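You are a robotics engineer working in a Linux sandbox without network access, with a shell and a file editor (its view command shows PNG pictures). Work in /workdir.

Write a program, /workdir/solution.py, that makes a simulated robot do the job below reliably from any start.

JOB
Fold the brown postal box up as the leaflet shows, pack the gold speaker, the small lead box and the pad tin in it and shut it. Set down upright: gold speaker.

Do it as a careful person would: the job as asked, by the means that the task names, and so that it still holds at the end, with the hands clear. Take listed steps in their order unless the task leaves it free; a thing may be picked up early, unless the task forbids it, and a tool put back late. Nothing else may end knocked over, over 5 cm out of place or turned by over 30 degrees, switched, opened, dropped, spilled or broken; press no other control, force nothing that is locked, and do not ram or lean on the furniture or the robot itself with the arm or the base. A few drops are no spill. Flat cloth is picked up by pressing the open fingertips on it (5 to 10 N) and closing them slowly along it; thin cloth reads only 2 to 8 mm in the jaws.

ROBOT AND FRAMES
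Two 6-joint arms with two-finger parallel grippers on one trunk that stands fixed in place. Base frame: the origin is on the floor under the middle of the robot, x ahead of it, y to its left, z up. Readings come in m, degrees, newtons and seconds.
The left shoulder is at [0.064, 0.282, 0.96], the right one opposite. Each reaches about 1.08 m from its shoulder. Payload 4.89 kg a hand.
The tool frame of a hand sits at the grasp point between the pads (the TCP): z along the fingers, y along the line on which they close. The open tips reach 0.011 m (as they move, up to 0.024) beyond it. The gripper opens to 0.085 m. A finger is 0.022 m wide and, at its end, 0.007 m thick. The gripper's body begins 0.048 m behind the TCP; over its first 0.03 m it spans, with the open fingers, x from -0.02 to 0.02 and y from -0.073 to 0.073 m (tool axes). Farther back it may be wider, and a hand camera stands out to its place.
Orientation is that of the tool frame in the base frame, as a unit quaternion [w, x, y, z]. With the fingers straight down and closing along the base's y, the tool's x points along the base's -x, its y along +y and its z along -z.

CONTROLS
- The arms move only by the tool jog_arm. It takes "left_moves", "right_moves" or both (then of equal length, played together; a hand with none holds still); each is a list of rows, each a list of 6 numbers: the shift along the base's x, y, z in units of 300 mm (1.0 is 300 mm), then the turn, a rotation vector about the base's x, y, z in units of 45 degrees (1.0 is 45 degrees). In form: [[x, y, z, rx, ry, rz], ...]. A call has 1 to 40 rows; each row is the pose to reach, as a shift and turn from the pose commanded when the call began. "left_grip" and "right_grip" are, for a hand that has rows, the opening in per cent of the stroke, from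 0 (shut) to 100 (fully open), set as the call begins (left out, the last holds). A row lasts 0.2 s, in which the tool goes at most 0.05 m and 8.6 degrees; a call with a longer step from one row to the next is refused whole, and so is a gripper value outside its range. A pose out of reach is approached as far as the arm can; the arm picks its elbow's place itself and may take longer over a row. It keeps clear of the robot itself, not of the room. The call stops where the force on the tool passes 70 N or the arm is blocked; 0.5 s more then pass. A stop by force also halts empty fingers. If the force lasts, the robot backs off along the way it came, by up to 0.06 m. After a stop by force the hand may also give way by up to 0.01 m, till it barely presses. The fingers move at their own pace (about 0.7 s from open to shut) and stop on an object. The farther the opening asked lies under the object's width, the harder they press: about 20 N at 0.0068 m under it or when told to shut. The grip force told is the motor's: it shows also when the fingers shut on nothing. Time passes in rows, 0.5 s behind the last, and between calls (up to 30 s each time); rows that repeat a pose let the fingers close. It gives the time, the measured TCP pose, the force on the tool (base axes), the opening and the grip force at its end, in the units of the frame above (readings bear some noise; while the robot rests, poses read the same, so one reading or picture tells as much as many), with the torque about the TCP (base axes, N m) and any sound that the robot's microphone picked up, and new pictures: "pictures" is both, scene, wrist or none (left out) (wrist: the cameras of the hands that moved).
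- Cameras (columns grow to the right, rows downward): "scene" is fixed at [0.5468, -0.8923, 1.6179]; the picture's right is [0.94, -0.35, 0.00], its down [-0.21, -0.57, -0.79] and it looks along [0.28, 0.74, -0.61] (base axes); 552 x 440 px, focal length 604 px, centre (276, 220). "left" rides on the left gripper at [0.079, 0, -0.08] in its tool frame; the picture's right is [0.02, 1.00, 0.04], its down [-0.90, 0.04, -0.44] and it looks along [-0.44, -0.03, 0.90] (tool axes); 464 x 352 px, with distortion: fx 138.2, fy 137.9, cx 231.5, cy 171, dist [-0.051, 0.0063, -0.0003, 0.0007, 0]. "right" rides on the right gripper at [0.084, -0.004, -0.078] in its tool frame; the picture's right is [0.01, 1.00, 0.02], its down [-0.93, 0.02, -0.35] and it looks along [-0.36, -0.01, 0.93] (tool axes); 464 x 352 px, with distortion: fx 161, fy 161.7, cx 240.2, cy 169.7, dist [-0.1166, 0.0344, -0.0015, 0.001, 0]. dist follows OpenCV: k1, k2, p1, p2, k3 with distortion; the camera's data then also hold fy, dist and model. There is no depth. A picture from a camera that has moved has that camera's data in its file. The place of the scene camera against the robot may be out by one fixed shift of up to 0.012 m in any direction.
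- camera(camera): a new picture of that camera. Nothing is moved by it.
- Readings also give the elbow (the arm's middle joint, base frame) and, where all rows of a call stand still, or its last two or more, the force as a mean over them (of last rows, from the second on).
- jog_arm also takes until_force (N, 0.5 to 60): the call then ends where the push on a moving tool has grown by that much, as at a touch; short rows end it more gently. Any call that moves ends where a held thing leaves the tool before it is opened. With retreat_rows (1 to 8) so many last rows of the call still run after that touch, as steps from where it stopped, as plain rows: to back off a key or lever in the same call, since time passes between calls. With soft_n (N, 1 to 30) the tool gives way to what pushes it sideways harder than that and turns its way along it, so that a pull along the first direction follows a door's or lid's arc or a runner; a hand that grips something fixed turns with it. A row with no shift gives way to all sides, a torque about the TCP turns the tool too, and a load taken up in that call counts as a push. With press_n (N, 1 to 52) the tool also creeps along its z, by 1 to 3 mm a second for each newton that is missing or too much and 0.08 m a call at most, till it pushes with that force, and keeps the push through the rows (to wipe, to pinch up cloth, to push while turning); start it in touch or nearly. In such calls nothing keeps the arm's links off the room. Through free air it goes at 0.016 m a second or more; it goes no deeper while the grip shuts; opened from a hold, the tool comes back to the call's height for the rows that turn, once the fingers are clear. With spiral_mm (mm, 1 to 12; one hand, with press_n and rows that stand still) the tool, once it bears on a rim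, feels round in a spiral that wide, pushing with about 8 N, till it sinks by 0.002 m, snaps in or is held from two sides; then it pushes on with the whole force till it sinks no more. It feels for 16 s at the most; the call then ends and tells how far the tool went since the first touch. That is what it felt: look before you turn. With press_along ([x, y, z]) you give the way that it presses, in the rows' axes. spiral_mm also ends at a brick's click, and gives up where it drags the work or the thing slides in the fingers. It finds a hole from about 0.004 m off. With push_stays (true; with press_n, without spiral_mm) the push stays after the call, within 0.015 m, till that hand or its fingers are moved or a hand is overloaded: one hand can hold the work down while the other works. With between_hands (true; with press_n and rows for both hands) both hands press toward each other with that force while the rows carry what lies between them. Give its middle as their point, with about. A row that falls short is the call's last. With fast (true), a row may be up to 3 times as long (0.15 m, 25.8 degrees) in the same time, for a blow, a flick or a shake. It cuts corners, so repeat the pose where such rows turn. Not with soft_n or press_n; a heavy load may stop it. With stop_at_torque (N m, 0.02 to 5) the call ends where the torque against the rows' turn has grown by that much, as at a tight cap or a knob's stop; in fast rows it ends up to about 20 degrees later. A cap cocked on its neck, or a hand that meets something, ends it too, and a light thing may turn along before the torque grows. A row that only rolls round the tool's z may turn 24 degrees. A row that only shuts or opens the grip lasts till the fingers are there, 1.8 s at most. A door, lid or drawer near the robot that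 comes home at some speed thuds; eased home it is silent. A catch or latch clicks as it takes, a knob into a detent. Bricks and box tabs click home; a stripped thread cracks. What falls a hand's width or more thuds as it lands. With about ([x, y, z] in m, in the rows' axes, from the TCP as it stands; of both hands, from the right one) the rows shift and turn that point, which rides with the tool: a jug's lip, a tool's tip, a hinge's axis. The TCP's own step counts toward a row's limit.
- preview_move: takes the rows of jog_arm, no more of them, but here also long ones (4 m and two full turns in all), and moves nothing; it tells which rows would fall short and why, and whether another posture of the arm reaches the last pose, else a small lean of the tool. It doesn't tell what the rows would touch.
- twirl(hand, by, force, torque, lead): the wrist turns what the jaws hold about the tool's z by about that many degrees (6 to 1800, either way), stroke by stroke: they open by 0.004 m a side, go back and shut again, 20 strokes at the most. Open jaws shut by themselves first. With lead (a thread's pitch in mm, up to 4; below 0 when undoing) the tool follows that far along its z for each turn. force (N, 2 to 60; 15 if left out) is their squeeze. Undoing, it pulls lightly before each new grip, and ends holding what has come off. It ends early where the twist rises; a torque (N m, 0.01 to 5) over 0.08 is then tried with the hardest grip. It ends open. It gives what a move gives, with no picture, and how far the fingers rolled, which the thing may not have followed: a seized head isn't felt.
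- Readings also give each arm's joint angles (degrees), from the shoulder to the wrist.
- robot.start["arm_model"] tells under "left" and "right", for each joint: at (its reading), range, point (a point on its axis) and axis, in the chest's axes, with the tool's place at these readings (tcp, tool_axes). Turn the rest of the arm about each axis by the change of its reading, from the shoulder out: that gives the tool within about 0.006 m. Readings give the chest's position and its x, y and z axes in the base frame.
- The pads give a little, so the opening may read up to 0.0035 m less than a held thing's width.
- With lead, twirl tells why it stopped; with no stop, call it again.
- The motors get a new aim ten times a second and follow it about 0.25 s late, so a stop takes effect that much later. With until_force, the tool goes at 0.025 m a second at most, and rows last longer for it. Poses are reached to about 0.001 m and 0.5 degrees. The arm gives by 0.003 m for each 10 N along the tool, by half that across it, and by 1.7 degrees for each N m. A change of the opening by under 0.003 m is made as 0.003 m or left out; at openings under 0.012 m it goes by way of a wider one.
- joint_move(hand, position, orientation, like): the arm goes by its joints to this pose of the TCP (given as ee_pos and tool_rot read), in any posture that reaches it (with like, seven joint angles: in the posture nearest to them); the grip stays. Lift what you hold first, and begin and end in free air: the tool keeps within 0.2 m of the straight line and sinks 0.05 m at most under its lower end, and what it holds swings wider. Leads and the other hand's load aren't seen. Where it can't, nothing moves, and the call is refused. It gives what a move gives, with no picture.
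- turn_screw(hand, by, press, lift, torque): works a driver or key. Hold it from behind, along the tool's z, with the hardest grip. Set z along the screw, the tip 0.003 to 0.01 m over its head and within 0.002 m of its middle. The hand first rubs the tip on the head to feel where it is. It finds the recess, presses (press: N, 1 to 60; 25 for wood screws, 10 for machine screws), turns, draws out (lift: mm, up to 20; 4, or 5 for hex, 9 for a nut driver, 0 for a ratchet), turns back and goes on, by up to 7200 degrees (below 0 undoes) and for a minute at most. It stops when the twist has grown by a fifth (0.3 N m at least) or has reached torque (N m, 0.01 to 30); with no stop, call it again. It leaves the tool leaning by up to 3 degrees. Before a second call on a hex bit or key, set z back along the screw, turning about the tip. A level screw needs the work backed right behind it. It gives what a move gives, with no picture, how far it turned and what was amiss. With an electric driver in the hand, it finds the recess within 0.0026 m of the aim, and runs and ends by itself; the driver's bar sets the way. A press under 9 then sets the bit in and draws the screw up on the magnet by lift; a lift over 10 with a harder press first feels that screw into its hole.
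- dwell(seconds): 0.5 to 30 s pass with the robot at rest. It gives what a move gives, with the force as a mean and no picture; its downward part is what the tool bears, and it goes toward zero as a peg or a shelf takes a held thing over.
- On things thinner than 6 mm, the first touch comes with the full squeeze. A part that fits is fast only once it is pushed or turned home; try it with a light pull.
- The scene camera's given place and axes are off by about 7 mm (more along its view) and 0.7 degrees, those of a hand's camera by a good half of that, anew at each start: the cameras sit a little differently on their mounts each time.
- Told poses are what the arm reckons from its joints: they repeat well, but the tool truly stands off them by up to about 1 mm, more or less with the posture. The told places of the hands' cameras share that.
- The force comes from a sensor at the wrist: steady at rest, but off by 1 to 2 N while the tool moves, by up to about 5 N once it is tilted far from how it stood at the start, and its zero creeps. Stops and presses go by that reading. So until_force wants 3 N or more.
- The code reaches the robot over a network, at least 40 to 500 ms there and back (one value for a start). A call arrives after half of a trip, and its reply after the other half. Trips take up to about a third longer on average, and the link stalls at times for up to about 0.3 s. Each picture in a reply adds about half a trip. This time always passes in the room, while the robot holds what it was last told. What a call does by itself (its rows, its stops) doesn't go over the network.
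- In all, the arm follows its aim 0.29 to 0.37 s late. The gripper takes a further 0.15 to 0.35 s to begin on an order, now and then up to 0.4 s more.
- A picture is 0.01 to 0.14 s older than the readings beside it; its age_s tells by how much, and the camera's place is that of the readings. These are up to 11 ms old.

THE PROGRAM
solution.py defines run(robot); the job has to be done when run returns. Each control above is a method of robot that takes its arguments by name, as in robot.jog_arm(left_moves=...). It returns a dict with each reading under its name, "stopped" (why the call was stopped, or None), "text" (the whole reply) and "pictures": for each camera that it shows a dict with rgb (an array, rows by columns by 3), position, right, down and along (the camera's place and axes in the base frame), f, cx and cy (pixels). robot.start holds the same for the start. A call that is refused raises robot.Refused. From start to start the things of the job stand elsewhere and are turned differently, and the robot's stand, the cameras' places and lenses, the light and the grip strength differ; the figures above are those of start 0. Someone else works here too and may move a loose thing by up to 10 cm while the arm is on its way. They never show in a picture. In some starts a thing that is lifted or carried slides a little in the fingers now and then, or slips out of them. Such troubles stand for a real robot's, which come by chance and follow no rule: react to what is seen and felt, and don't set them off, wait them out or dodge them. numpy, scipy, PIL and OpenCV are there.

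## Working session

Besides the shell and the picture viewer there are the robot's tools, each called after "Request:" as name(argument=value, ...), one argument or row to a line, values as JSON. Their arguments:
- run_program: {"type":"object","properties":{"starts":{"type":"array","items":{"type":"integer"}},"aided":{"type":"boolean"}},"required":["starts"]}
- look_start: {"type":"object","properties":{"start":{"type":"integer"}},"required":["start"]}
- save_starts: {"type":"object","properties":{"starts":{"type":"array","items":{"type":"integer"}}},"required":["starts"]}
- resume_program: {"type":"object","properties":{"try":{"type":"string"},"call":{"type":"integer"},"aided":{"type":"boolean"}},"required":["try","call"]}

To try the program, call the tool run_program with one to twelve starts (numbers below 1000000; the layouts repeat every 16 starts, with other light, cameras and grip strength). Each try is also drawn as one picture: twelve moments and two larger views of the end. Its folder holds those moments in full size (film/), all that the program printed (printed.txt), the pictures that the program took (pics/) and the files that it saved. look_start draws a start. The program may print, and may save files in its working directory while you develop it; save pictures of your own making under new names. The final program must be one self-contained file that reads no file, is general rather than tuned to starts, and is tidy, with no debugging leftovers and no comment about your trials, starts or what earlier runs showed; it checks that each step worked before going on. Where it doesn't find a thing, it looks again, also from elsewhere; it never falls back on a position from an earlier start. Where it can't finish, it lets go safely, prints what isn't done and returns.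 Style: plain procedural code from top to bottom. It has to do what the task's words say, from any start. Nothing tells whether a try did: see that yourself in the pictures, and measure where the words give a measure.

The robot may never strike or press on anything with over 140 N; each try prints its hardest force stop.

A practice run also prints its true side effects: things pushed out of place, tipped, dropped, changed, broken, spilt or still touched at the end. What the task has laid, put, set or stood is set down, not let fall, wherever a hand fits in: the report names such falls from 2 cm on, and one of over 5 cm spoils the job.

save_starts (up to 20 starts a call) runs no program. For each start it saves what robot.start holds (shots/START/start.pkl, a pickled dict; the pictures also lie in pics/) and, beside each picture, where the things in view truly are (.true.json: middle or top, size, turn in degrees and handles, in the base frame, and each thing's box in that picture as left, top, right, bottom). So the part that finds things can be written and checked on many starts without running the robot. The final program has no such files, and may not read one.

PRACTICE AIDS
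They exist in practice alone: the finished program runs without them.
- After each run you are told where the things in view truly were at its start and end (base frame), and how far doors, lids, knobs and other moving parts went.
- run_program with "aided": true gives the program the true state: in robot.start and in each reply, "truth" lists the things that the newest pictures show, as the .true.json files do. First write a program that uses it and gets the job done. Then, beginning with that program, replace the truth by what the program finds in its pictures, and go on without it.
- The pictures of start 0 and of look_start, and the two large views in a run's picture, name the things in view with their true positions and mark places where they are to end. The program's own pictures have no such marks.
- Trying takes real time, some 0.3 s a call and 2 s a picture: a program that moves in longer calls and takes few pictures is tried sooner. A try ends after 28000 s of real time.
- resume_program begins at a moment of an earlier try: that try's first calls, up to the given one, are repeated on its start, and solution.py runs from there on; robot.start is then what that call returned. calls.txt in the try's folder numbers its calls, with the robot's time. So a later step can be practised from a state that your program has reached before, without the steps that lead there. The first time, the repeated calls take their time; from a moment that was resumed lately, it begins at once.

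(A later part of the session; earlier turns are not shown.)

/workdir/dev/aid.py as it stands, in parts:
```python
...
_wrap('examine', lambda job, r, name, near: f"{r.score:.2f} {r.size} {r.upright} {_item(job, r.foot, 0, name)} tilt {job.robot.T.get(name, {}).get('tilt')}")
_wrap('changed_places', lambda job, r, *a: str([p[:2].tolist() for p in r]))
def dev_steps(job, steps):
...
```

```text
truly, at the end (base frame, m): brown postal box middle [0.547, 0.277, 0.734], turned -3.0 degrees; gold speaker middle [0.602, 0.271, 0.76], turned -134.0 degrees; brown postal box inside top [0.547, 0.279, 0.735], turned -3.0 degrees; small lead box middle [0.495, 0.278, 0.75], turned -95.0 degrees; pad tin middle [0.564, 0.14, 0.745], turned 17.0 degrees; brown postal box lid flap middle [0.558, 0.51, 0.858], turned to 51.3 degrees (shut 90.0, open 0.0); brown postal box right lid wing middle [0.644, 0.44, 0.819], turned to 96.2 degrees (shut 90.0, open 0.0); brown postal box lid middle [0.556, 0.454, 0.798], turned to 2.5 degrees (shut 90.0, open 0.0); brown postal box wall top middle [0.544, 0.213, 0.798], turned to 88.9 degrees (shut 90.0, open 0.0); brown postal box left lid wing middle [0.466, 0.448, 0.82], turned to 96.1 degrees (shut 90.0, open 0.0); brown postal box front wall middle [0.544, 0.209, 0.766], turned to 89.6 degrees (shut 90.0, open 0.0); brown postal box inner wall middle [0.544, 0.217, 0.766], turned to 90.5 degrees (shut 90.0, open 0.0); brown postal box left front ear middle [0.477, 0.216, 0.766], turned to 89.6 degrees (shut 90.0, open 0.0); brown postal box right side middle [0.644, 0.273, 0.766], turned to 89.5 degrees (shut 90.0, open 0.0); brown postal box back wall middle [0.552, 0.373, 0.749], turned to 29.4 degrees (shut 90.0, open 0.0); brown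 postal box right back ear middle [0.618, 0.341, 0.766], turned to 84.2 degrees (shut 90.0, open 0.0)
truly, parts that move: brown postal box left back ear turns from 90 (shut) to 0 (open) degrees: 0 at the start, -72.9 to 155.4 on the way, 84.2 at the end; brown postal box left side turns from 90 (shut) to 0 (open) degrees: -0 at the start, -0 to 159.7 on the way, 89.5 at the end; brown postal box left lid wing turns from 90 (shut) to 0 (open) degrees: 0 at the start, 0 to 172 on the way, 96.1 at the end; brown postal box back wall turns from 90 (shut) to 0 (open) degrees: -0 at the start, -1 to 89.5 on the way, 29.4 at the end; brown postal box lid turns from 90 (shut) to 0 (open) degrees: -0 at the start, -0 to 9.2 on the way, 2.5 at the end; brown postal box left front ear turns from 90 (shut) to 0 (open) degrees: -0 at the start, -73 to 155 on the way, 89.6 at the end; brown postal box front wall turns from 90 (shut) to 0 (open) degrees: -0 at the start, -0.4 to 90.4 on the way, 89.6 at the end; brown postal box lid flap turns from 90 (shut) to 0 (open) degrees: -0 at the start, -19.2 to 100.9 on the way, 51.3 at the end
A move was cut short: staged
A move was cut short: staged
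A move was cut short: staged
Not done: pack the pad tin, shut the lid

start 128: the program ran to its end; ended at 1439 s after 612 calls; force stops 0; side effects: none; picture: runs/070_start128/film.png
truly, at the start (base frame, m): brown postal box middle [0.802, 0.245, 0.74], turned -25.0 degrees; gold speaker middle [0.851, -0.245, 0.768], turned 43.0 degrees; brown postal box inside top [0.803, 0.247, 0.741], turned -25.0 degrees; small lead box middle [0.845, -0.144, 0.758], turned -14.0 degrees; pad tin middle [0.846, -0.035, 0.755], turned 138.0 degrees; brown postal box left side middle [0.689, 0.298, 0.74], turned to -0.0 degrees (shut 90.0, open 0.0); brown postal box left front ear middle [0.651, 0.217, 0.74], turned to -0.0 degrees (shut 90.0, open 0.0); brown postal box left back ear middle [0.727, 0.38, 0.74], turned to 0.0 degrees (shut 90.0, open 0.0); brown postal box front wall middle [0.762, 0.16, 0.74], turned to -0.0 degrees (shut 90.0, open 0.0); brown postal box back wall middle [0.842, 0.331, 0.74], turned to -0.0 degrees (shut 90.0, open 0.0); brown postal box wall top middle [0.748, 0.129, 0.74], turned to 0.0 degrees (shut 90.0, open 0.0); brown postal box left lid wing middle [0.779, 0.462, 0.74], turned to 0.0 degrees (shut 90.0, open 0.0); brown postal box inner wall middle [0.734, 0.099, 0.74], turned to 0.0 degrees (shut 90.0, open 0.0); brown postal box lid middle [0.88, 0.412, 0.74], turned to -0.0 degrees (shut 90.0, open 0.0); brown postal box right side middle [0.916, 0.192, 0.74], turned to -0.0 degrees (shut 90.0, open 0.0); order tray middle [0.852, -0.139, 0.745], turned 177.0 degrees
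truly, at the end (base frame, m): brown postal box wall top middle [0.737, 0.055, 0.801], turned to 89.2 degrees (shut 90.0, open 0.0); brown postal box lid middle [0.74, 0.121, 0.8], turned to 90.9 degrees (shut 90.0, open 0.0); brown postal box lid flap middle [0.737, 0.062, 0.773], turned to 89.3 degrees (shut 90.0, open 0.0); brown postal box front wall middle [0.737, 0.052, 0.77], turned to 89.5 degrees (shut 90.0, open 0.0); brown postal box inner wall middle [0.737, 0.059, 0.771], turned to 90.1 degrees (shut 90.0, open 0.0); brown postal box right side middle [0.835, 0.112, 0.77], turned to 89.3 degrees (shut 90.0, open 0.0); brown postal box left lid wing middle [0.652, 0.122, 0.778], turned to 96.3 degrees (shut 90.0, open 0.0); brown postal box back wall middle [0.742, 0.18, 0.77], turned to 89.9 degrees (shut 90.0, open 0.0); brown postal box left side middle [0.645, 0.12, 0.77], turned to 89.3 degrees (shut 90.0, open 0.0); order tray middle [0.853, -0.138, 0.745], turned 177.0 degrees
truly, parts that move: brown postal box left side turns from 90 (shut) to 0 (open) degrees: -0 at the start, -0 to 158.4 on the way, 89.3 at the end; brown postal box left front ear turns from 90 (shut) to 0 (open) degrees: -0 at the start, -69.3 to 154.1 on the way, 89.6 at the end; brown postal box left back ear turns from 90 (shut) to 0 (open) degrees: 0 at the start, -69 to 153.3 on the way, 89.6 at the end; brown postal box front wall turns from 90 (shut) to 0 (open) degrees: -0 at the start, -0.2 to 90.6 on the way, 89.5 at the end; brown postal box back wall turns from 90 (shut) to 0 (open) degrees: -0 at the start, -0.7 to 90.4 on the way, 89.9 at the end; brown postal box wall top turns from 90 (shut) to 0 (open) degrees: 0 at the start, -0.2 to 92.4 on the way, 89.2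 at the end; brown postal box left lid wing turns from 90 (shut) to 0 (open) degrees: 0 at the start, 0 to 172 on the way, 96.3 at the end; brown postal box inner wall turns from 90 (shut) to 0 (open) degrees: 0 at the start, 0 to 120.1 on the way, 90.1 at the end
A move was cut short: staged
A move was cut short: staged
A move was cut short: staged

start 129: the program ran to its end; ended at 1062 s after 512 calls; force stops 0; side effects: none; picture: runs/070_start129/film.png
truly, at the start (base frame, m): brown postal box middle [0.489, 0.056, 0.744], turned -64.0 degrees; gold speaker middle [0.48, -0.19, 0.772], turned 146.0 degrees; brown postal box inside top [0.49, 0.057, 0.745], turned -64.0 degrees; small lead box middle [0.564, -0.212, 0.761], turned -76.0 degrees; pad tin middle [0.642, -0.177, 0.759], turned -130.0 degrees; brown postal box back wall middle [0.576, 0.098, 0.744], turned to -0.0 degrees (shut 90.0, open 0.0); brown postal box lid middle [0.659, 0.138, 0.744], turned to -0.0 degrees (shut 90.0, open 0.0); brown postal box left back ear middle [0.511, 0.219, 0.744], turned to 0.0 degrees (shut 90.0, open 0.0); brown postal box left lid wing middle [0.608, 0.251, 0.744], turned to 0.0 degrees (shut 90.0, open 0.0); spray bottle middle [0.522, -0.475, 0.877], turned -133.0 degrees; brown postal box left side middle [0.429, 0.179, 0.744], turned to -0.0 degrees (shut 90.0, open 0.0); brown postal box lid flap middle [0.737, 0.176, 0.744], turned to -0.0 degrees (shut 90.0, open 0.0); brown postal box right lid wing middle [0.715, 0.028, 0.744], turned to 0.0 degrees (shut 90.0, open 0.0); brown postal box right back ear middle [0.63, -0.027, 0.744], turned to 0.0 degrees (shut 90.0, open 0.0); order tray middle [0.569, -0.187, 0.748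], turned 107.0 degrees; brown postal box right side middle [0.548, -0.067, 0.744], turned to -0.0 degrees (shut 90.0, open 0.0)
truly, at the end (base frame, m): brown postal box wall top middle [0.537, 0.084, 0.807], turned to 89.6 degrees (shut 90.0, open 0.0); brown postal box lid middle [0.543, 0.153, 0.805], turned to 93.8 degrees (shut 90.0, open 0.0); brown postal box front wall middle [0.536, 0.081, 0.776], turned to 89.6 degrees (shut 90.0, open 0.0); brown postal box inner wall middle [0.537, 0.088, 0.776], turned to 89.8 degrees (shut 90.0, open 0.0); brown postal box lid flap middle [0.537, 0.092, 0.776], turned to 86.1 degrees (shut 90.0, open 0.0); brown postal box right side middle [0.647, 0.137, 0.776], turned to 89.6 degrees (shut 90.0, open 0.0); brown postal box back wall middle [0.548, 0.212, 0.776], turned to 88.1 degrees (shut 90.0, open 0.0); brown postal box left lid wing middle [0.445, 0.159, 0.782], turned to 95.8 degrees (shut 90.0, open 0.0); brown postal box left side middle [0.437, 0.155, 0.776], turned to 89.6 degrees (shut 90.0, open 0.0); order tray middle [0.569, -0.187, 0.748], turned 107.0 degrees; postal box leaflet middle [0.906, 0.081, 0.875], turned -96.0 degrees
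truly, parts that move: brown postal box back wall turns from 90 (shut) to 0 (open) degrees: -0 at the start, -1 to 90.4 on the way, 88.1 at the end; brown postal box lid turns from 90 (shut) to 0 (open) degrees: -0 at the start, -0.1 to 93.8 on the way, 93.8 at the end; brown postal box left back ear turns from 90 (shut) to 0 (open) degrees: 0 at the start, -74.1 to 154.4 on the way, 89.6 at the end; brown postal box left lid wing turns from 90 (shut) to 0 (open) degrees: 0 at the start, 0 to 172 on the way, 95.8 at the end; brown postal box left side turns from 90 (shut) to 0 (open) degrees: -0 at the start, -0 to 160 on the way, 89.6 at the end; brown postal box lid flap turns from 90 (shut) to 0 (open) degrees: -0 at the start, -22.3 to 113.5 on the way, 86.1 at the end; brown postal box right lid wing turns from 90 (shut) to 0 (open) degrees: 0 at the start, 0 to 172 on the way, 95.8 at the end; brown postal box right back ear turns from 90 (shut) to 0 (open) degrees: 0 at the start, -71.7 to 154.3 on the way, 89.6 at the end
A move was cut short: staged
A move was cut short: staged
A move was cut short: staged

start 130: the program ran to its end; ended at 911 s after 449 calls; force stops 0; side effects: order lead was dropped, not set down; picture: runs/070_start130/film.png
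truly, at the start (base frame, m): brown postal box middle [0.532, 0.164, 0.743], turned -98.0 degrees; gold speaker middle [0.593, -0.158, 0.771], turned 11.0 degrees; brown postal box inside top [0.534, 0.164, 0.744], turned -98.0 degrees; small lead box middle [0.516, -0.132, 0.76], turned -90.0 degrees; pad tin middle [0.421, -0.122, 0.756], turned 178.0 degrees; brown postal box left side middle [0.552, 0.298, 0.743], turned to -0.0 degrees (shut 90.0, open 0.0); brown postal box left back ear middle [0.637, 0.285, 0.743], turned to 0.0 degrees (shut 90.0, open 0.0); brown postal box back wall middle [0.621, 0.151, 0.743], turned to -0.0 degrees (shut 90.0, open 0.0); brown postal box left front ear middle [0.465, 0.311, 0.743], turned to -0.0 degrees (shut 90.0, open 0.0); brown postal box left lid wing middle [0.725, 0.26, 0.743], turned to 0.0 degrees (shut 90.0, open 0.0); brown postal box front wall middle [0.443, 0.177, 0.743], turned to -0.0 degrees (shut 90.0, open 0.0); brown postal box lid middle [0.705, 0.139, 0.743], turned to -0.0 degrees (shut 90.0, open 0.0); brown postal box wall top middle [0.411, 0.182, 0.743], turned to -0.0 degrees (shut 90.0, open 0.0); spray bottle middle [0.591, -0.387, 0.876], turned 109.0 degrees; brown postal box inner wall middle [0.378, 0.187, 0.743], turned to -0.0 degrees (shut 90.0, open 0.0); brown postal box right side middle [0.513, 0.03, 0.743], turned to -0.0 degrees (shut 90.0, open 0.0)
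truly, at the end (base frame, m): brown postal box middle [0.57, 0.197, 0.743], turned 3.0 degrees; gold speaker middle [0.633, 0.198, 0.77], turned -15.0 degrees; brown postal box inside top [0.57, 0.198, 0.744], turned 3.0 degrees; small lead box middle [0.493, 0.179, 0.759], turned -96.0 degrees; pad tin middle [0.421, -0.122, 0.756], turned 178.0 degrees; brown postal box lid flap middle [0.558, 0.393, 0.865], turned to 52.2 degrees (shut 90.0, open 0.0); brown postal box right lid wing middle [0.66, 0.346, 0.825], turned to 96.2 degrees (shut 90.0, open 0.0); brown postal box wall top middle [0.573, 0.14, 0.802], turned to 91.3 degrees (shut 90.0, open 0.0); brown postal box lid middle [0.561, 0.351, 0.806], turned to 9.4 degrees (shut 90.0, open 0.0); brown postal box front wall middle [0.574, 0.137, 0.773], turned to 89.5 degrees (shut 90.0, open 0.0); brown postal box inner wall middle [0.573, 0.144, 0.773], turned to 88.0 degrees (shut 90.0, open 0.0); brown postal box left lid wing middle [0.463, 0.334, 0.825], turned to 96.4 degrees (shut 90.0, open 0.0); brown postal box left front ear middle [0.5, 0.136, 0.773], turned to 89.6 degrees (shut 90.0, open 0.0); brown postal box right side middle [0.676, 0.203, 0.772], turned to 89.5 degrees (shut 90.0, open 0.0); brown postal box left side middle [0.464, 0.19, 0.772], turned to 89.5 degrees (shut 90.0, open 0.0); brown postal box back wall middle [0.565, 0.282, 0.757], turned to 29.3 degrees (shut 90.0, open 0.0)
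truly, parts that move: brown postal box left side turns from 90 (shut) to 0 (open) degrees: -0 at the start, -0 to 158.8 on the way, 89.5 at the end; brown postal box left back ear turns from 90 (shut) to 0 (open) degrees: 0 at the start, -70.5 to 153.3 on the way, 84.2 at the end; brown postal box back wall turns from 90 (shut) to 0 (open) degrees: -0 at the start, -0.7 to 85.7 on the way, 29.3 at the end; brown postal box left front ear turns from 90 (shut) to 0 (open) degrees: -0 at the start, -70.6 to 152.8 on the way, 89.6 at the end; brown postal box left lid wing turns from 90 (shut) to 0 (open) degrees: 0 at the start, 0 to 172 on the way, 96.4 at the end; brown postal box front wall turns from 90 (shut) to 0 (open) degrees: -0 at the start, -1.1 to 90.4 on the way, 89.5 at the end; brown postal box lid turns from 90 (shut) to 0 (open) degrees: -0 at the start, -0 to 13.3 on the way, 9.4 at the end; brown postal box wall top turns from 90 (shut) to 0 (open) degrees: -0 at the start, -0.2 to 97.2 on the way, 91.3 at the end
A move was cut short: staged
A move was cut short: staged
Not done: pack the small lead box, pack the pad tin, shut the lid

start 140: the program ran to its end; ended at 1206 s after 557 calls; force stops 0; side effects: none; picture: runs/070_start140/film.png
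truly, at the start (base frame, m): brown postal box middle [0.417, 0.247, 0.732], turned -96.0 degrees; gold speaker middle [0.583, -0.041, 0.76], turned -23.0 degrees; brown postal box inside top [0.419, 0.247, 0.733], turned -96.0 degrees; small lead box middle [0.484, -0.028, 0.75], turned -69.0 degrees; pad tin middle [0.433, -0.064, 0.747], turned -59.0 degrees; brown postal box left back ear middle [0.518, 0.359, 0.732], turned to 0.0 degrees (shut 90.0, open 0.0); order tray middle [0.499, -0.04, 0.737], turned -71.0 degrees; brown postal box left lid wing middle [0.61, 0.337, 0.732], turned to 0.0 degrees (shut 90.0, open 0.0); brown postal box back wall middle [0.509, 0.237, 0.732], turned to -0.0 degrees (shut 90.0, open 0.0); brown postal box lid middle [0.595, 0.228, 0.732], turned to -0.0 degrees (shut 90.0, open 0.0); brown postal box left side middle [0.43, 0.369, 0.732], turned to -0.0 degrees (shut 90.0, open 0.0); brown postal box lid flap middle [0.677, 0.219, 0.732], turned to -0.0 degrees (shut 90.0, open 0.0); brown postal box left front ear middle [0.343, 0.378, 0.732], turned to -0.0 degrees (shut 90.0, open 0.0); brown postal box right back ear middle [0.492, 0.116, 0.732], turned to 0.0 degrees (shut 90.0, open 0.0); brown postal box right lid wing middle [0.586, 0.118, 0.732], turned to 0.0 degrees (shut 90.0, open 0.0); brown postal box front wall middle [0.326, 0.257, 0.732], turned to -0.0 degrees (shut 90.0, open 0.0)
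truly, at the end (base frame, m): brown postal box middle [0.588, 0.046, 0.744], turned -102.0 degrees; gold speaker middle [0.573, -0.005, 0.771], turned 159.0 degrees; brown postal box inside top [0.589, 0.045, 0.746], turned -102.0 degrees; small lead box middle [0.569, 0.117, 0.764], turned 12.0 degrees; pad tin middle [0.433, -0.065, 0.747], turned -60.0 degrees; brown postal box left side middle [0.608, 0.136, 0.774], turned to 90.6 degrees (shut 90.0, open 0.0); brown postal box wall top middle [0.53, 0.059, 0.803], turned to 88.5 degrees (shut 90.0, open 0.0); brown postal box left back ear middle [0.661, 0.094, 0.773], turned to 86.2 degrees (shut 90.0, open 0.0); brown postal box front wall middle [0.526, 0.059, 0.774], turned to 89.5 degrees (shut 90.0, open 0.0); brown postal box left lid wing middle [0.76, 0.096, 0.821], turned to 95.9 degrees (shut 90.0, open 0.0); brown postal box back wall middle [0.674, 0.027, 0.759], turned to 29.6 degrees (shut 90.0, open 0.0); brown postal box right back ear middle [0.635, -0.03, 0.774], turned to 84.5 degrees (shut 90.0, open 0.0); brown postal box right side middle [0.568, -0.045, 0.774], turned to 89.6 degrees (shut 90.0, open 0.0); brown postal box lid middle [0.748, 0.01, 0.801], turned to -1.4 degrees (shut 90.0, open 0.0); brown postal box lid flap middle [0.802, -0.001, 0.852], turned to 51.3 degrees (shut 90.0, open 0.0); order tray middle [0.5, -0.042, 0.737], turned -71.0 degrees
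truly, parts that move: brown postal box left back ear turns from 90 (shut) to 0 (open) degrees: 0 at the start, -71.4 to 153 on the way, 86.2 at the end; brown postal box left lid wing turns from 90 (shut) to 0 (open) degrees: 0 at the start, 0 to 172 on the way, 95.9 at the end; brown postal box back wall turns from 90 (shut) to 0 (open) degrees: -0 at the start, -0.9 to 90.3 on the way, 29.6 at the end; brown postal box lid turns from 90 (shut) to 0 (open) degrees: -0 at the start, -1.4 to 4.9 on the way, -1.4 at the end; brown postal box left side turns from 90 (shut) to 0 (open) degrees: -0 at the start, -0 to 159.1 on the way, 90.6 at the end; brown postal box lid flap turns from 90 (shut) to 0 (open) degrees: -0 at the start, -17.6 to 100.3 on the way, 51.3 at the end; brown postal box left front ear turns from 90 (shut) to 0 (open) degrees: -0 at the start, -71.7 to 152.3 on the way, 89.6 at the end; brown postal box right back ear turns from 90 (shut) to 0 (open) degrees: 0 at the start, -70.2 to 153.5 on the way, 84.5 at the end
A move was cut short: staged
A move was cut short: staged
Not done: pack the small lead box, pack the pad tin, shut the lid

start 142: the program ran to its end; ended at 1022 s after 448 calls; force stops 0; side effects: none; picture: runs/070_start142/film.png
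truly, at the start (base frame, m): brown postal box middle [0.379, 0.193, 0.743], turned -85.0 degrees; brown postal box inside top [0.38, 0.193, 0.744], turned -85.0 degrees; small lead box middle [0.386, -0.154, 0.76], turned 2.0 degrees; pad tin middle [0.439, -0.115, 0.757], turned 21.0 degrees; postal box leaflet middle [0.865, 0.26, 0.874], turned -86.0 degrees; brown postal box lid flap middle [0.634, 0.214, 0.743], turned to -0.0 degrees (shut 90.0, open 0.0); brown postal box left lid wing middle [0.547, 0.325, 0.743], turned to 0.0 degrees (shut 90.0, open 0.0); brown postal box lid middle [0.553, 0.207, 0.743], turned to -0.0 degrees (shut 90.0, open 0.0); spray bottle middle [0.877, -0.131, 0.876], turned -55.0 degrees; brown postal box left back ear middle [0.454, 0.33, 0.743], turned to 0.0 degrees (shut 90.0, open 0.0); brown postal box right lid wing middle [0.566, 0.09, 0.743], turned to 0.0 degrees (shut 90.0, open 0.0); brown postal box back wall middle [0.469, 0.2, 0.743], turned to -0.0 degrees (shut 90.0, open 0.0); order tray middle [0.383, -0.135, 0.747], turned 114.0 degrees; brown postal box right back ear middle [0.476, 0.07, 0.743], turned to 0.0 degrees (shut 90.0, open 0.0); brown postal box left side middle [0.368, 0.323, 0.743], turned to -0.0 degrees (shut 90.0, open 0.0)
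truly, at the end (base frame, m): brown postal box wall top middle [0.532, 0.177, 0.802], turned to 90.9 degrees (shut 90.0, open 0.0); brown postal box lid middle [0.535, 0.241, 0.799], turned to 95.1 degrees (shut 90.0, open 0.0); brown postal box front wall middle [0.531, 0.174, 0.773], turned to 89.5 degrees (shut 90.0, open 0.0); brown postal box inner wall middle [0.532, 0.181, 0.773], turned to 88.4 degrees (shut 90.0, open 0.0); brown postal box lid flap middle [0.532, 0.185, 0.771], turned to 84.7 degrees (shut 90.0, open 0.0); brown postal box right side middle [0.635, 0.229, 0.773], turned to 89.8 degrees (shut 90.0, open 0.0); brown postal box back wall middle [0.538, 0.296, 0.773], turned to 88.1 degrees (shut 90.0, open 0.0); brown postal box left side middle [0.434, 0.239, 0.773], turned to 89.8 degrees (shut 90.0, open 0.0); postal box leaflet middle [0.865, 0.26, 0.874], turned -86.0 degrees; order tray middle [0.384, -0.136, 0.747], turned 115.0 degrees; spray bottle middle [0.877, -0.131, 0.876], turned -55.0 degrees
truly, parts that move: brown postal box lid flap turns from 90 (shut) to 0 (open) degrees: -0 at the start, -19.9 to 112.2 on the way, 84.7 at the end; brown postal box left lid wing turns from 90 (shut) to 0 (open) degrees: 0 at the start, 0 to 172 on the way, 96.2 at the end; brown postal box lid turns from 90 (shut) to 0 (open) degrees: -0 at the start, -0 to 95.1 on the way, 95.1 at the end; brown postal box left back ear turns from 90 (shut) to 0 (open) degrees: 0 at the start, -72.4 to 153 on the way, 89.5 at the end; brown postal box right lid wing turns from 90 (shut) to 0 (open) degrees: 0 at the start, 0 to 172 on the way, 96.3 at the end; brown postal box back wall turns from 90 (shut) to 0 (open) degrees: -0 at the start, -0.6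 to 90.5 on the way, 88.1 at the end; brown postal box right back ear turns from 90 (shut) to 0 (open) degrees: 0 at the start, -69 to 152.6 on the way, 89.5 at the end; brown postal box left side turns from 90 (shut) to 0 (open) degrees: -0 at the start, -0 to 159.4 on the way, 89.8 at the end
A move was cut short: staged
A move was cut short: staged
A move was cut short: staged

start 117: the program ran to its end; ended at 1271 s after 542 calls; force stops 0; side effects: none; picture: runs/070_start117/film.png
truly, at the start (base frame, m): brown postal box middle [0.449, 0.295, 0.733], turned -7.0 degrees; gold speaker middle [0.37, -0.054, 0.76], turned 20.0 degrees; brown postal box inside top [0.449, 0.296, 0.734], turned -7.0 degrees; small lead box middle [0.472, -0.065, 0.75], turned 177.0 degrees; pad tin middle [0.534, -0.055, 0.748], turned -69.0 degrees; order tray middle [0.463, -0.051, 0.737], turned 84.0 degrees; brown postal box back wall middle [0.461, 0.392, 0.733], turned to -0.0 degrees (shut 90.0, open 0.0); brown postal box lid middle [0.472, 0.484, 0.733], turned to -0.0 degrees (shut 90.0, open 0.0); brown postal box right back ear middle [0.59, 0.37, 0.733], turned to 0.0 degrees (shut 90.0, open 0.0); brown postal box left back ear middle [0.33, 0.401, 0.733], turned to 0.0 degrees (shut 90.0, open 0.0); brown postal box right side middle [0.579, 0.279, 0.733], turned to -0.0 degrees (shut 90.0, open 0.0); brown postal box right lid wing middle [0.589, 0.473, 0.733], turned to 0.0 degrees (shut 90.0, open 0.0); brown postal box left side middle [0.318, 0.31, 0.733], turned to -0.0 degrees (shut 90.0, open 0.0); brown postal box left lid wing middle [0.355, 0.501, 0.733], turned to 0.0 degrees (shut 90.0, open 0.0); brown postal box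 inner wall middle [0.429, 0.128, 0.733], turned to 0.0 degrees (shut 90.0, open 0.0); spray bottle middle [0.886, -0.078, 0.866], turned -83.0 degrees
truly, at the end (base frame, m): brown postal box middle [0.513, 0.301, 0.733], turned -2.0 degrees; gold speaker middle [0.571, 0.296, 0.76], turned -47.0 degrees; brown postal box inside top [0.513, 0.303, 0.734], turned -2.0 degrees; small lead box middle [0.526, 0.056, 0.746], turned -179.0 degrees; pad tin middle [0.534, -0.055, 0.748], turned -69.0 degrees; brown postal box lid flap middle [0.521, 0.532, 0.852], turned to 51.6 degrees (shut 90.0, open 0.0); brown postal box right lid wing middle [0.611, 0.463, 0.817], turned to 96.7 degrees (shut 90.0, open 0.0); brown postal box wall top middle [0.511, 0.239, 0.797], turned to 87.4 degrees (shut 90.0, open 0.0); brown postal box lid middle [0.519, 0.475, 0.795], turned to -0.0 degrees (shut 90.0, open 0.0); brown postal box left lid wing middle [0.427, 0.47, 0.817], turned to 96.9 degrees (shut 90.0, open 0.0); brown postal box front wall middle [0.511, 0.236, 0.765], turned to 89.6 degrees (shut 90.0, open 0.0); brown postal box inner wall middle [0.511, 0.243, 0.766], turned to 92.0 degrees (shut 90.0, open 0.0); brown postal box left front ear middle [0.441, 0.241, 0.765], turned to 89.6 degrees (shut 90.0, open 0.0); brown postal box right side middle [0.613, 0.298, 0.765], turned to 89.1 degrees (shut 90.0, open 0.0); brown postal box back wall middle [0.516, 0.395, 0.749], turned to 29.7 degrees (shut 90.0, open 0.0); brown postal box right back ear middle [0.586, 0.364, 0.765], turned to 83.6 degrees (shut 90.0, open 0.0)
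truly, parts that move: brown postal box back wall turns from 90 (shut) to 0 (open) degrees: -0 at the start, -1.1 to 90.4 on the way, 29.7 at the end; brown postal box lid turns from 90 (shut) to 0 (open) degrees: -0 at the start, -0 to 7.1 on the way, -0 at the end; brown postal box right back ear turns from 90 (shut) to 0 (open) degrees: 0 at the start, -72.1 to 155.2 on the way, 83.6 at the end; brown postal box left back ear turns from 90 (shut) to 0 (open) degrees: 0 at the start, -72 to 156.5 on the way, 83.8 at the end; brown postal box right side turns from 90 (shut) to 0 (open) degrees: -0 at the start, -0 to 159.4 on the way, 89.1 at the end; brown postal box right lid wing turns from 90 (shut) to 0 (open) degrees: 0 at the start, 0 to 172 on the way, 96.7 at the end; brown postal box left side turns from 90 (shut) to 0 (open) degrees: -0 at the start, -0 to 159.4 on the way, 89 at the end; brown postal box left lid wing turns from 90 (shut) to 0 (open) degrees: 0 at the start, 0 to 172 on the way, 96.9 at the end
A move was cut short: staged
A move was cut short: staged
Not done: pack the small lead box, pack the pad tin, shut the lid

start 123: the program ran to its end; ended at 1278 s after 604 calls; force stops 0; side effects: order lead broken; picture: runs/070_start123/film.png
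truly, at the start (base frame, m): brown postal box middle [0.488, 0.158, 0.738], turned -129.0 degrees; gold speaker middle [0.538, -0.166, 0.764], turned -14.0 degrees; brown postal box inside top [0.489, 0.157, 0.739], turned -129.0 degrees; small lead box middle [0.479, -0.152, 0.755], turned 77.0 degrees; pad tin middle [0.415, -0.103, 0.752], turned 130.0 degrees; spray bottle middle [0.61, -0.425, 0.871], turned -81.0 degrees; order tray middle [0.476, -0.136, 0.742], turned -123.0 degrees; brown postal box left back ear middle [0.644, 0.204, 0.738], turned to 0.0 degrees (shut 90.0, open 0.0); brown postal box left side middle [0.571, 0.262, 0.738], turned to 0.0 degrees (shut 90.0, open 0.0); brown postal box right lid wing middle [0.562, -0.055, 0.738], turned to 0.0 degrees (shut 90.0, open 0.0); brown postal box back wall middle [0.563, 0.098, 0.738], turned to -0.0 degrees (shut 90.0, open 0.0); brown postal box left lid wing middle [0.712, 0.134, 0.738], turned to 0.0 degrees (shut 90.0, open 0.0); brown postal box left front ear middle [0.496, 0.322, 0.738], turned to -0.0 degrees (shut 90.0, open 0.0); brown postal box lid middle [0.635, 0.041, 0.738], turned to -0.0 degrees (shut 90.0, open 0.0); brown postal box front wall middle [0.412, 0.218, 0.738], turned to -0.0 degrees (shut 90.0, open 0.0); brown postal box right back ear middle [0.478, -0.004, 0.738], turned to 0.0 degrees (shut 90.0, open 0.0)
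truly, at the end (base frame, m): brown postal box middle [0.565, 0.177, 0.738], turned -4.0 degrees; gold speaker middle [0.63, 0.17, 0.763], turned -109.0 degrees; brown postal box inside top [0.565, 0.179, 0.739], turned -4.0 degrees; small lead box middle [0.506, 0.205, 0.754], turned 114.0 degrees; pad tin middle [0.541, 0.134, 0.76], turned -179.0 degrees; brown postal box lid flap middle [0.58, 0.397, 0.862], turned to 50.7 degrees (shut 90.0, open 0.0); brown postal box lid middle [0.576, 0.346, 0.8], turned to 10.4 degrees (shut 90.0, open 0.0); brown postal box right lid wing middle [0.673, 0.33, 0.819], turned to 96.0 degrees (shut 90.0, open 0.0); brown postal box wall top middle [0.561, 0.113, 0.796], turned to 89.0 degrees (shut 90.0, open 0.0); brown postal box left lid wing middle [0.478, 0.343, 0.819], turned to 95.9 degrees (shut 90.0, open 0.0); brown postal box front wall middle [0.56, 0.11, 0.767], turned to 89.5 degrees (shut 90.0, open 0.0); brown postal box inner wall middle [0.561, 0.117, 0.767], turned to 90.3 degrees (shut 90.0, open 0.0); brown postal box right side middle [0.669, 0.17, 0.767], turned to 89.3 degrees (shut 90.0, open 0.0); brown postal box left front ear middle [0.488, 0.118, 0.767], turned to 89.6 degrees (shut 90.0, open 0.0); brown postal box back wall middle [0.571, 0.27, 0.751], turned to 26.1 degrees (shut 90.0, open 0.0); brown postal box right back ear middle [0.645, 0.239, 0.767], turned to 83.1 degrees (shut 90.0, open 0.0)
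truly, parts that move: brown postal box left back ear turns from 90 (shut) to 0 (open) degrees: 0 at the start, -71.2 to 150.6 on the way, 84.9 at the end; brown postal box left side turns from 90 (shut) to 0 (open) degrees: 0 at the start, 0 to 159 on the way, 90.2 at the end; brown postal box right lid wing turns from 90 (shut) to 0 (open) degrees: 0 at the start, 0 to 172 on the way, 96 at the end; brown postal box back wall turns from 90 (shut) to 0 (open) degrees: -0 at the start, -0.9 to 83 on the way, 26.1 at the end; brown postal box left lid wing turns from 90 (shut) to 0 (open) degrees: 0 at the start, 0 to 172 on the way, 95.9 at the end; brown postal box left front ear turns from 90 (shut) to 0 (open) degrees: -0 at the start, -71.3 to 153.2 on the way, 89.6 at the end; brown postal box lid turns from 90 (shut) to 0 (open) degrees: -0 at the start, -0.1 to 15.1 on the way, 10.4 at the end; brown postal box front wall turns from 90 (shut) to 0 (open) degrees: -0 at the start, -1.1 to 91.4 on the way, 89.5 at the end
A move was cut short: staged
A move was cut short: staged
A move was cut short: staged
Not done: pack the pad tin, shut the lid
```

```bash
cd /workdir && for s in 152 153 127 128 129 130 140 142 117 123; do echo "--- $s"; awk '/^== 8/{f=1} f' runs/070_start$s/log.txt | grep -E '^==|drop|examine|changed|stopped|reach' | cut -c1-120 | sed 's/pack the //; s/# //; s/small lead box/LB/; s/gold speaker/SP/; s/pad tin/PT/; s/changed_places/ch/; s/\.0//g' | awk '{printf "%s | ", $0} END{print ""}'; done
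```

```text
--- 152
== 8 SP call 232  | drop SP 0.1568083324461123 | == 8 SP call 251 AGAIN | ch [[835, -160], [795, -200]] | examine 0.58 (50, 48, 48) False SP [ 0. -3.] -71 tilt 80 | examine 0.68 (50, 48, 48) False SP [ 0. -2.] -75 tilt 80 | 288 travel 687.4 R [2,4,0] e[0,0,96] stopped in row 4 (right hand): the held thing left the tool; the commanded pose is  | == 8 SP call 296 AGAIN | ch [[825, -155], [660, -10]] | examine 0.27 (50, 48, 48) False SP [ 159. -136.] 7 tilt 90 | examine 0.74 (50, 48, 48) False SP [ 3. -0.] 91 tilt 90 | examine 0.83 (48, 48, 50) True SP [ 0. -1.] 91 tilt 0 | == 9 LB call 371  | drop LB 0.1780565060838856 | == 9 LB call 392 AGAIN | ch [[975, -95], [930, -35]] | examine 0.19 (36, 46, 30) False LB [ 54. -59.] 174 tilt 0 | examine 0.63 (36, 46, 30) True LB [ 0. -0.] -178 tilt 0 | == 10 PT call 438  | drop PT 0.5081651167776965 | 450 place 1049.8 R [1,-2,0] e[-115,145,83] right hand out of reach, approached as far as the arm can: row 8 (row 8: join | == 10 PT call 457 AGAIN | ch [[875, -120], [720, 5]] | examine 0.24 (24, 42, 42) False PT [  80. -126.] -54 tilt 86 | examine 0.51 (24, 42, 42) False PT [2. 0.] -34 tilt 86 | 490 take 1142.9 R [2,5,0] e[1,1,-39] stopped in row 2 (right hand): the force on the tool changed by as much as was aske | == 10 PT call 496 AGAIN | ch [[875, -120], [660, 0]] | examine 0.13 (42, 42, 24) False PT [ 254. -106.] 20 tilt 86 | examine 0.52 (24, 42, 42) False PT [ 1. -0.] 92 tilt 86 | examine 0.49 (42, 42, 24) False PT [ 0. -2.] 7 tilt 180 | == 10 PT call 587 AGAIN | ch [[875, -125], [645, -15]] | examine 0.13 (42, 42, 24) False PT [264. -92.] -33 tilt 180 | examine 0.52 (42, 42, 24) False PT [ 2. -2.] -17 tilt 180 | examine 0.55 (24, 42, 42) False PT [ 0. -2.] -97 tilt 86 | 651 travel 1503.1 R [2,4,0] e[0,-2,99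] stopped in row 4 (right hand): the held thing left the tool; the commanded pose i | 
--- 153
== 8 SP call 233  | drop SP 0.28369062833257913 | == 8 SP call 252 AGAIN | ch [[880, -180], [845, -100]] | examine 0.22 (50, 48, 48) False SP [  48. -114.] 63 tilt 0 | examine 0.81 (48, 48, 50) True SP [2. 0.] 59 tilt 0 | == 8 SP call 296 AGAIN | ch [[880, -180], [815, -30]] | examine 0.22 (50, 48, 48) False SP [  80. -188.] 65 tilt 0 | examine 0.86 (48, 48, 50) True SP [0. 0.] 69 tilt 0 | == 9 LB call 367  | drop LB 0.6643689908737769 | == 9 LB call 388 AGAIN | ch [[930, -115]] | examine 0.38 (36, 46, 30) False LB [218. -60.] -48 tilt 180 | == 9 LB call 431 AGAIN | ch [[930, -115], [830, -420]] | examine 0.37 (36, 46, 30) False LB [219. -60.] -52 tilt 180 | examine 0.21 (30, 36, 46) False LB [ 132. -470.] -120 tilt 180 | == 9 LB call 483 AGAIN | ch [[840, -460], [805, -415]] | examine 0.34 (36, 46, 30) False LB [  99. -527.] -132 tilt 180 | examine 0.18 (36, 46, 30) False LB [ 114. -494.] -132 tilt 180 | 
--- 127
== 8 SP call 247  | drop SP 0.9850290439893236 | == 8 SP call 266 AGAIN | ch [[605, -150], [600, 280]] | examine 0.19 (50, 48, 48) False SP [  17. -462.] 107 tilt 0 | examine 0.71 (48, 48, 50) True SP [2. 0.] 39 tilt 0 | == 9 LB call 317  | drop LB 0.7057736698001603 | == 9 LB call 338 AGAIN | ch [[565, -70], [515, 120]] | examine 0.15 (36, 46, 30) False LB [  73. -164.] -45 tilt 0 | examine 0.59 (36, 46, 30) True LB [0. 0.] 3 tilt 0 | == 10 PT call 387  | drop PT 0.17784469701542463 | == 10 PT call 406 AGAIN | ch [[565, 10], [555, 140]] | examine 0.26 (24, 42, 42) False PT [ -23. -134.] -99 tilt 180 | examine 0.48 (42, 42, 24) False PT [0. 0.] -79 tilt 180 | == 10 PT call 469 AGAIN | ch [[565, 10], [555, 140]] | examine 0.24 (24, 42, 42) False PT [ -23. -134.] -99 tilt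 180 | examine 0.48 (42, 42, 24) False PT [0. 0.] -95 tilt 180 | == 10 PT call 532 AGAIN | ch [[565, 10], [555, 140]] | examine 0.25 (24, 42, 42) False PT [ -23. -136.] -103 tilt 180 | examine 0.48 (42, 42, 24) False PT [0. 0.] -107 tilt 180 | 
--- 128
== 8 SP call 245  | drop SP 0.30997133163009744 | 257 place 631.4 R [-1,-2,-1] e[-19,106,86] right hand out of reach, approached as far as the arm can: row 6 (row 6: join | == 8 SP call 264 AGAIN | ch [[860, -250], [755, -125]] | examine 0.20 (50, 48, 48) False SP [ 102. -130.] -87 tilt 90 | examine 0.67 (50, 48, 48) False SP [-2.  0.] -91 tilt 90 | examine 0.56 (48, 48, 50) False SP [1. 1.] 173 tilt 180 | examine 0.77 (50, 48, 48) False SP [2. 0.] 92 tilt 90 | examine 0.80 (48, 48, 50) True SP [ 1. -0.] -51 tilt 0 | == 9 LB call 397  | drop LB 0.7336380539671689 | == 9 LB call 418 AGAIN | ch [[845, -145], [765, -55]] | examine 0.12 (30, 46, 36) False LB [ 24. -66.] -48 tilt 180 | examine 0.69 (36, 46, 30) False LB [1. 0.] 0 tilt 180 | examine 0.65 (30, 46, 36) False LB [1. 1.] -88 tilt 90 | examine 0.63 (36, 46, 30) True LB [ 0. -0.] -178 tilt 0 | == 10 PT call 526  | drop PT 0.9910479301645017 | == 10 PT call 545 AGAIN | ch [[840, -30], [740, 120]] | examine 0.25 (24, 42, 42) False PT [  98. -163.] 131 tilt 0 | examine 0.48 (42, 42, 24) True PT [0. 2.] 139 tilt 0 | == 11 shut the lid call 593  | 
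--- 129
== 8 SP call 230  | drop SP 0.9196095124795691 | == 8 SP call 249 AGAIN | ch [[485, -195], [575, 180]] | examine 0.25 (50, 48, 48) False SP [ -94. -383.] 122 tilt 90 | examine 0.66 (50, 48, 48) False SP [1. 1.] -90 tilt 90 | examine 0.90 (48, 48, 50) True SP [-0.  0.] -105 tilt 0 | == 9 LB call 319  | drop LB 0.4565972086218191 | == 9 LB call 340 AGAIN | ch [[565, -210], [480, -55]] | examine 0.34 (30, 46, 36) False LB [ 158. -122.] 54 tilt 0 | examine 0.60 (36, 46, 30) True LB [-0. -0.] -2 tilt 0 | == 10 PT call 383  | drop PT 0.8751997607318516 | == 10 PT call 402 AGAIN | ch [[645, -175], [545, 125]] | examine 0.23 (42, 42, 24) False PT [ 127. -264.] 93 tilt 0 | examine 0.53 (42, 42, 24) True PT [0. 2.] 89 tilt 0 | 438 take 912.6 R e[0,-1,-18] stopped in row 2 (right hand): the force on the tool changed by as much as was asked; the c | == 10 PT call 444 AGAIN | ch [[645, -175], [530, 125]] | examine 0.20 (42, 42, 24) False PT [ 128. -262.] 40 tilt 0 | examine 0.57 (42, 42, 24) True PT [2. 1.] 88 tilt 0 | == 11 shut the lid call 492  | 
--- 130
== 8 SP call 242  | drop SP 0.6071518992331011 | == 8 SP call 261 AGAIN | ch [[600, -160], [610, 55]] | examine 0.39 (50, 48, 48) False SP [ -67. -190.] -14 tilt 0 | examine 0.87 (48, 48, 50) True SP [ 0. -1.] -58 tilt 0 | == 9 LB call 302  | drop LB 0.9678579777271841 | == 9 LB call 323 AGAIN | ch [[520, -130], [505, 195]] | examine 0.18 (36, 46, 30) False LB [  24. -311.] 11 tilt 0 | examine 0.52 (36, 46, 30) True LB [1. 0.] 179 tilt 0 | 359 take 743 R e[0,0,-16] stopped in row 1 (right hand): the force on the tool changed by as much as was asked; the co | == 9 LB call 365 AGAIN | ch [[520, -130], [500, 180]] | examine 0.19 (36, 46, 30) False LB [ -19. -302.] 9 tilt 0 | examine 0.54 (36, 46, 30) True LB [0. 0.] -179 tilt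 0 | 401 take 822.9 R e[0,0,-16] stopped in row 1 (right hand): the force on the tool changed by as much as was asked; the co | == 9 LB call 407 AGAIN | ch [[520, -130], [500, 150]] | examine 0.18 (36, 46, 30) False LB [  17. -298.] 7 tilt 0 | examine 0.51 (36, 46, 30) True LB [0. 0.] -177 tilt 0 | 443 take 902.9 R e[0,0,-16] stopped in row 2 (right hand): the force on the tool changed by as much as was asked; the co | 
--- 140
== 8 SP call 253  | drop SP 0.908479761208266 | == 8 SP call 272 AGAIN | ch [[590, -45], [560, 280]] | examine 0.20 (50, 48, 48) False SP [  28. -325.] -82 tilt 90 | examine 0.65 (50, 48, 48) False SP [-1.  0.] -90 tilt 90 | examine 0.64 (48, 48, 50) False SP [0. 0.] 122 tilt 180 | examine 0.77 (50, 48, 48) False SP [ 2. -2.] 92 tilt 90 | examine 0.87 (48, 48, 50) True SP [-1. -0.] -11 tilt 0 | == 9 LB call 403  | drop LB 0.8326663524313901 | == 9 LB call 427 AGAIN | ch [[485, -25], [465, 275]] | examine 0.47 (30, 36, 46) False LB [ -29. -332.] -64 tilt 90 | examine 0.60 (30, 46, 36) False LB [-1.  0.] -168 tilt 90 | 456 set_down 1008.4 R e[0,0,-14] stopped in row 1 (right hand): the force on the tool changed by as much as was asked; t | == 9 LB call 471 AGAIN | ch [[495, 280], [500, 335]] | examine 08 (30, 36, 46) False LB [-124.  115.] 38 tilt 90 | examine 04 (30, 46, 36) False LB [-70. 176.] -18 tilt 90 | == 9 LB call 514 AGAIN | ch [[495, 280], [500, 335]] | examine 04 (30, 46, 36) False LB [-40. 109.] 6 tilt 90 | examine 05 (30, 46, 36) False LB [-86. 220.] -14 tilt 90 | 
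--- 142
== 8 SP call 230  | drop SP 0.8523528441640691 | == 8 SP call 249 AGAIN | ch [[545, 150], [320, -180]] | examine 0.60 (48, 48, 50) True SP [0. 1.] -52 tilt 0 | examine 0.26 (50, 48, 48) False SP [-232. -311.] -52 tilt 0 | == 9 LB call 296  | drop LB 0.37891865909492617 | == 9 LB call 318 AGAIN | ch [[395, -155], [390, 5]] | examine 0.48 (36, 46, 30) False LB [  64. -134.] -17 tilt 0 | examine 0.61 (36, 46, 30) True LB [ 0. -0.] -1 tilt 0 | == 10 PT call 361  | drop PT 0.9938253056791789 | == 10 PT call 380 AGAIN | ch [[440, -115], [530, 235]] | examine 0.23 (42, 42, 24) False PT [ -55. -315.] -97 tilt 0 | examine 0.66 (42, 42, 24) True PT [0. 2.] -109 tilt 0 | == 11 shut the lid call 429  | 
--- 117
== 8 SP call 239  | drop SP 0.9034780451357375 | == 8 SP call 258 AGAIN | ch [[370, -60], [515, 290]] | examine 0.24 (50, 48, 48) False SP [-124. -317.] -18 tilt 90 | examine 0.69 (50, 48, 48) False SP [-1.  2.] -90 tilt 90 | examine 0.55 (48, 48, 50) False SP [ 0. -1.] 175 tilt 180 | examine 0.73 (50, 48, 48) False SP [1. 0.] 92 tilt 90 | examine 0.87 (48, 48, 50) True SP [-0. -1.] -53 tilt 0 | == 9 LB call 393  | drop LB 0.2327989581362852 | == 9 LB call 414 AGAIN | ch [[475, -65], [450, 45]] | examine 0.30 (30, 46, 36) False LB [ 76. -84.] -124 tilt 15 | examine 0.51 (36, 46, 30) True LB [-2.  2.] 176 tilt 15 | 452 set_down 1076.5 R e[0,0,-27] stopped in row 1 (right hand): the force on the tool changed by as much as was asked; t | == 9 LB call 467 AGAIN | ch [[540, -95], [535, -40]] | examine 0.50 (30, 36, 46) False LB [ 90. -86.] -109 tilt 15 | examine 0.43 (36, 46, 30) False LB [ 94. -92.] -129 tilt 15 | 505 set_down 1195.5 R e[0,-1,-28] stopped in row 2 (right hand): the force on the tool changed by as much as was asked;  | == 9 LB call 519 AGAIN | ch [] | 
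--- 123
== 8 SP call 297  | drop SP 0.5735774679563147 | == 8 SP call 316 AGAIN | ch [[545, -170], [580, 20]] | examine 0.24 (50, 48, 48) False SP [ -16. -209.] 76 tilt 0 | examine 0.52 (48, 48, 50) True SP [ 2. -2.] -40 tilt 0 | == 8 SP call 354 AGAIN | ch [[545, -170], [500, 85]] | examine 0.25 (50, 48, 48) False SP [  60. -264.] 74 tilt 0 | examine 0.45 (48, 48, 50) True SP [2. 2.] -50 tilt 0 | == 9 LB call 398  | drop LB 0.4645618422590022 | == 9 LB call 419 AGAIN | ch [[480, -155], [480, 0]] | examine 0.17 (36, 46, 30) False LB [ 60. -84.] -18 tilt 0 | examine 0.60 (36, 46, 30) True LB [-0.  0.] -2 tilt 0 | == 10 PT call 462  | drop PT 0.7696724659233873 | == 10 PT call 481 AGAIN | ch [[420, -100], [510, 170]] | examine 0.26 (42, 42, 24) False PT [-164. -236.] 135 tilt 86 | examine 0.58 (24, 42, 42) False PT [-38.  62.] -157 tilt 86 | == 10 PT call 512 AGAIN | ch [[420, -100], [505, 175]] | examine 0.25 (42, 42, 24) False PT [-138. -190.] 137 tilt 86 | examine 0.76 (24, 42, 42) False PT [ 0. -1.] 89 tilt 86 | 535 take 1159.3 R [0,1,2] e[1,-1,-18] stopped in row 1 (right hand): the force on the tool changed by as much as was ask | == 10 PT call 541 AGAIN | ch [[415, -100], [505, 175]] | examine 0.25 (42, 42, 24) False PT [-138. -189.] -95 tilt 86 | examine 0.49 (24, 42, 42) False PT [-44.  65.] -159 tilt 86 | 
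```

```bash
cd /workdir && python3 dev/l.py 070_start153 385 436 | cut -c1-170 | grep -v photograph | head -70; cat dev/p.py | head -30
```

```text
##### 070_start153
"""p.py cols scale run:call[:x0,y0,x1,y1] ... : pictures by camera call number (or fN for film)"""
import sys,cv2,numpy as np,glob,os
cols=int(sys.argv[1]); sc=float(sys.argv[2]); ims=[]; run=None
for a in sys.argv[3:]:
    a=a.split(':')
    if '_' in a[0]: r=a.pop(0).split('_'); run=f'/workdir/runs/{int(r[0]):03d}_start{r[1]}'
    n=a[0]
    if n[0]=='f': f=glob.glob(f'{run}/film/{int(n[1:]):02d}_*.png')[0]; lab=os.path.basename(f)[:-4]
    else:
        cams=[int(l.split()[0]) for l in open(run+'/calls.txt') if l.strip().endswith('camera')]; P=[p for p in sorted(glob.glob(run+'/pics/*.png')) if '/000_' not in p]
        cams=cams[len(cams)-len(P):]; k=min(range(len(cams)),key=lambda k:abs(cams[k]-int(n))); f=P[k]; lab=f'call{cams[k]} '+os.path.basename(f)[:-4]
    im=cv2.imread(f)
    if a[1:]: x0,y0,x1,y1=map(int,a[1].split(',')); im=im[y0:y1,x0:x1]
    im=cv2.resize(im,(int(464*sc),int(352*sc)),interpolation=cv2.INTER_CUBIC if sc*464>im.shape[1] else cv2.INTER_AREA); cv2.putText(im,run[23:]+' '+lab,(3,14),0,.45,(0,0,255)); ims.append(im)
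while len(ims)%cols: ims.append(ims[0]*0)
cv2.imwrite('/workdir/tmp/a.png',np.vstack([np.hstack(ims[k:k+cols]) for k in range(0,len(ims),cols)]))
```

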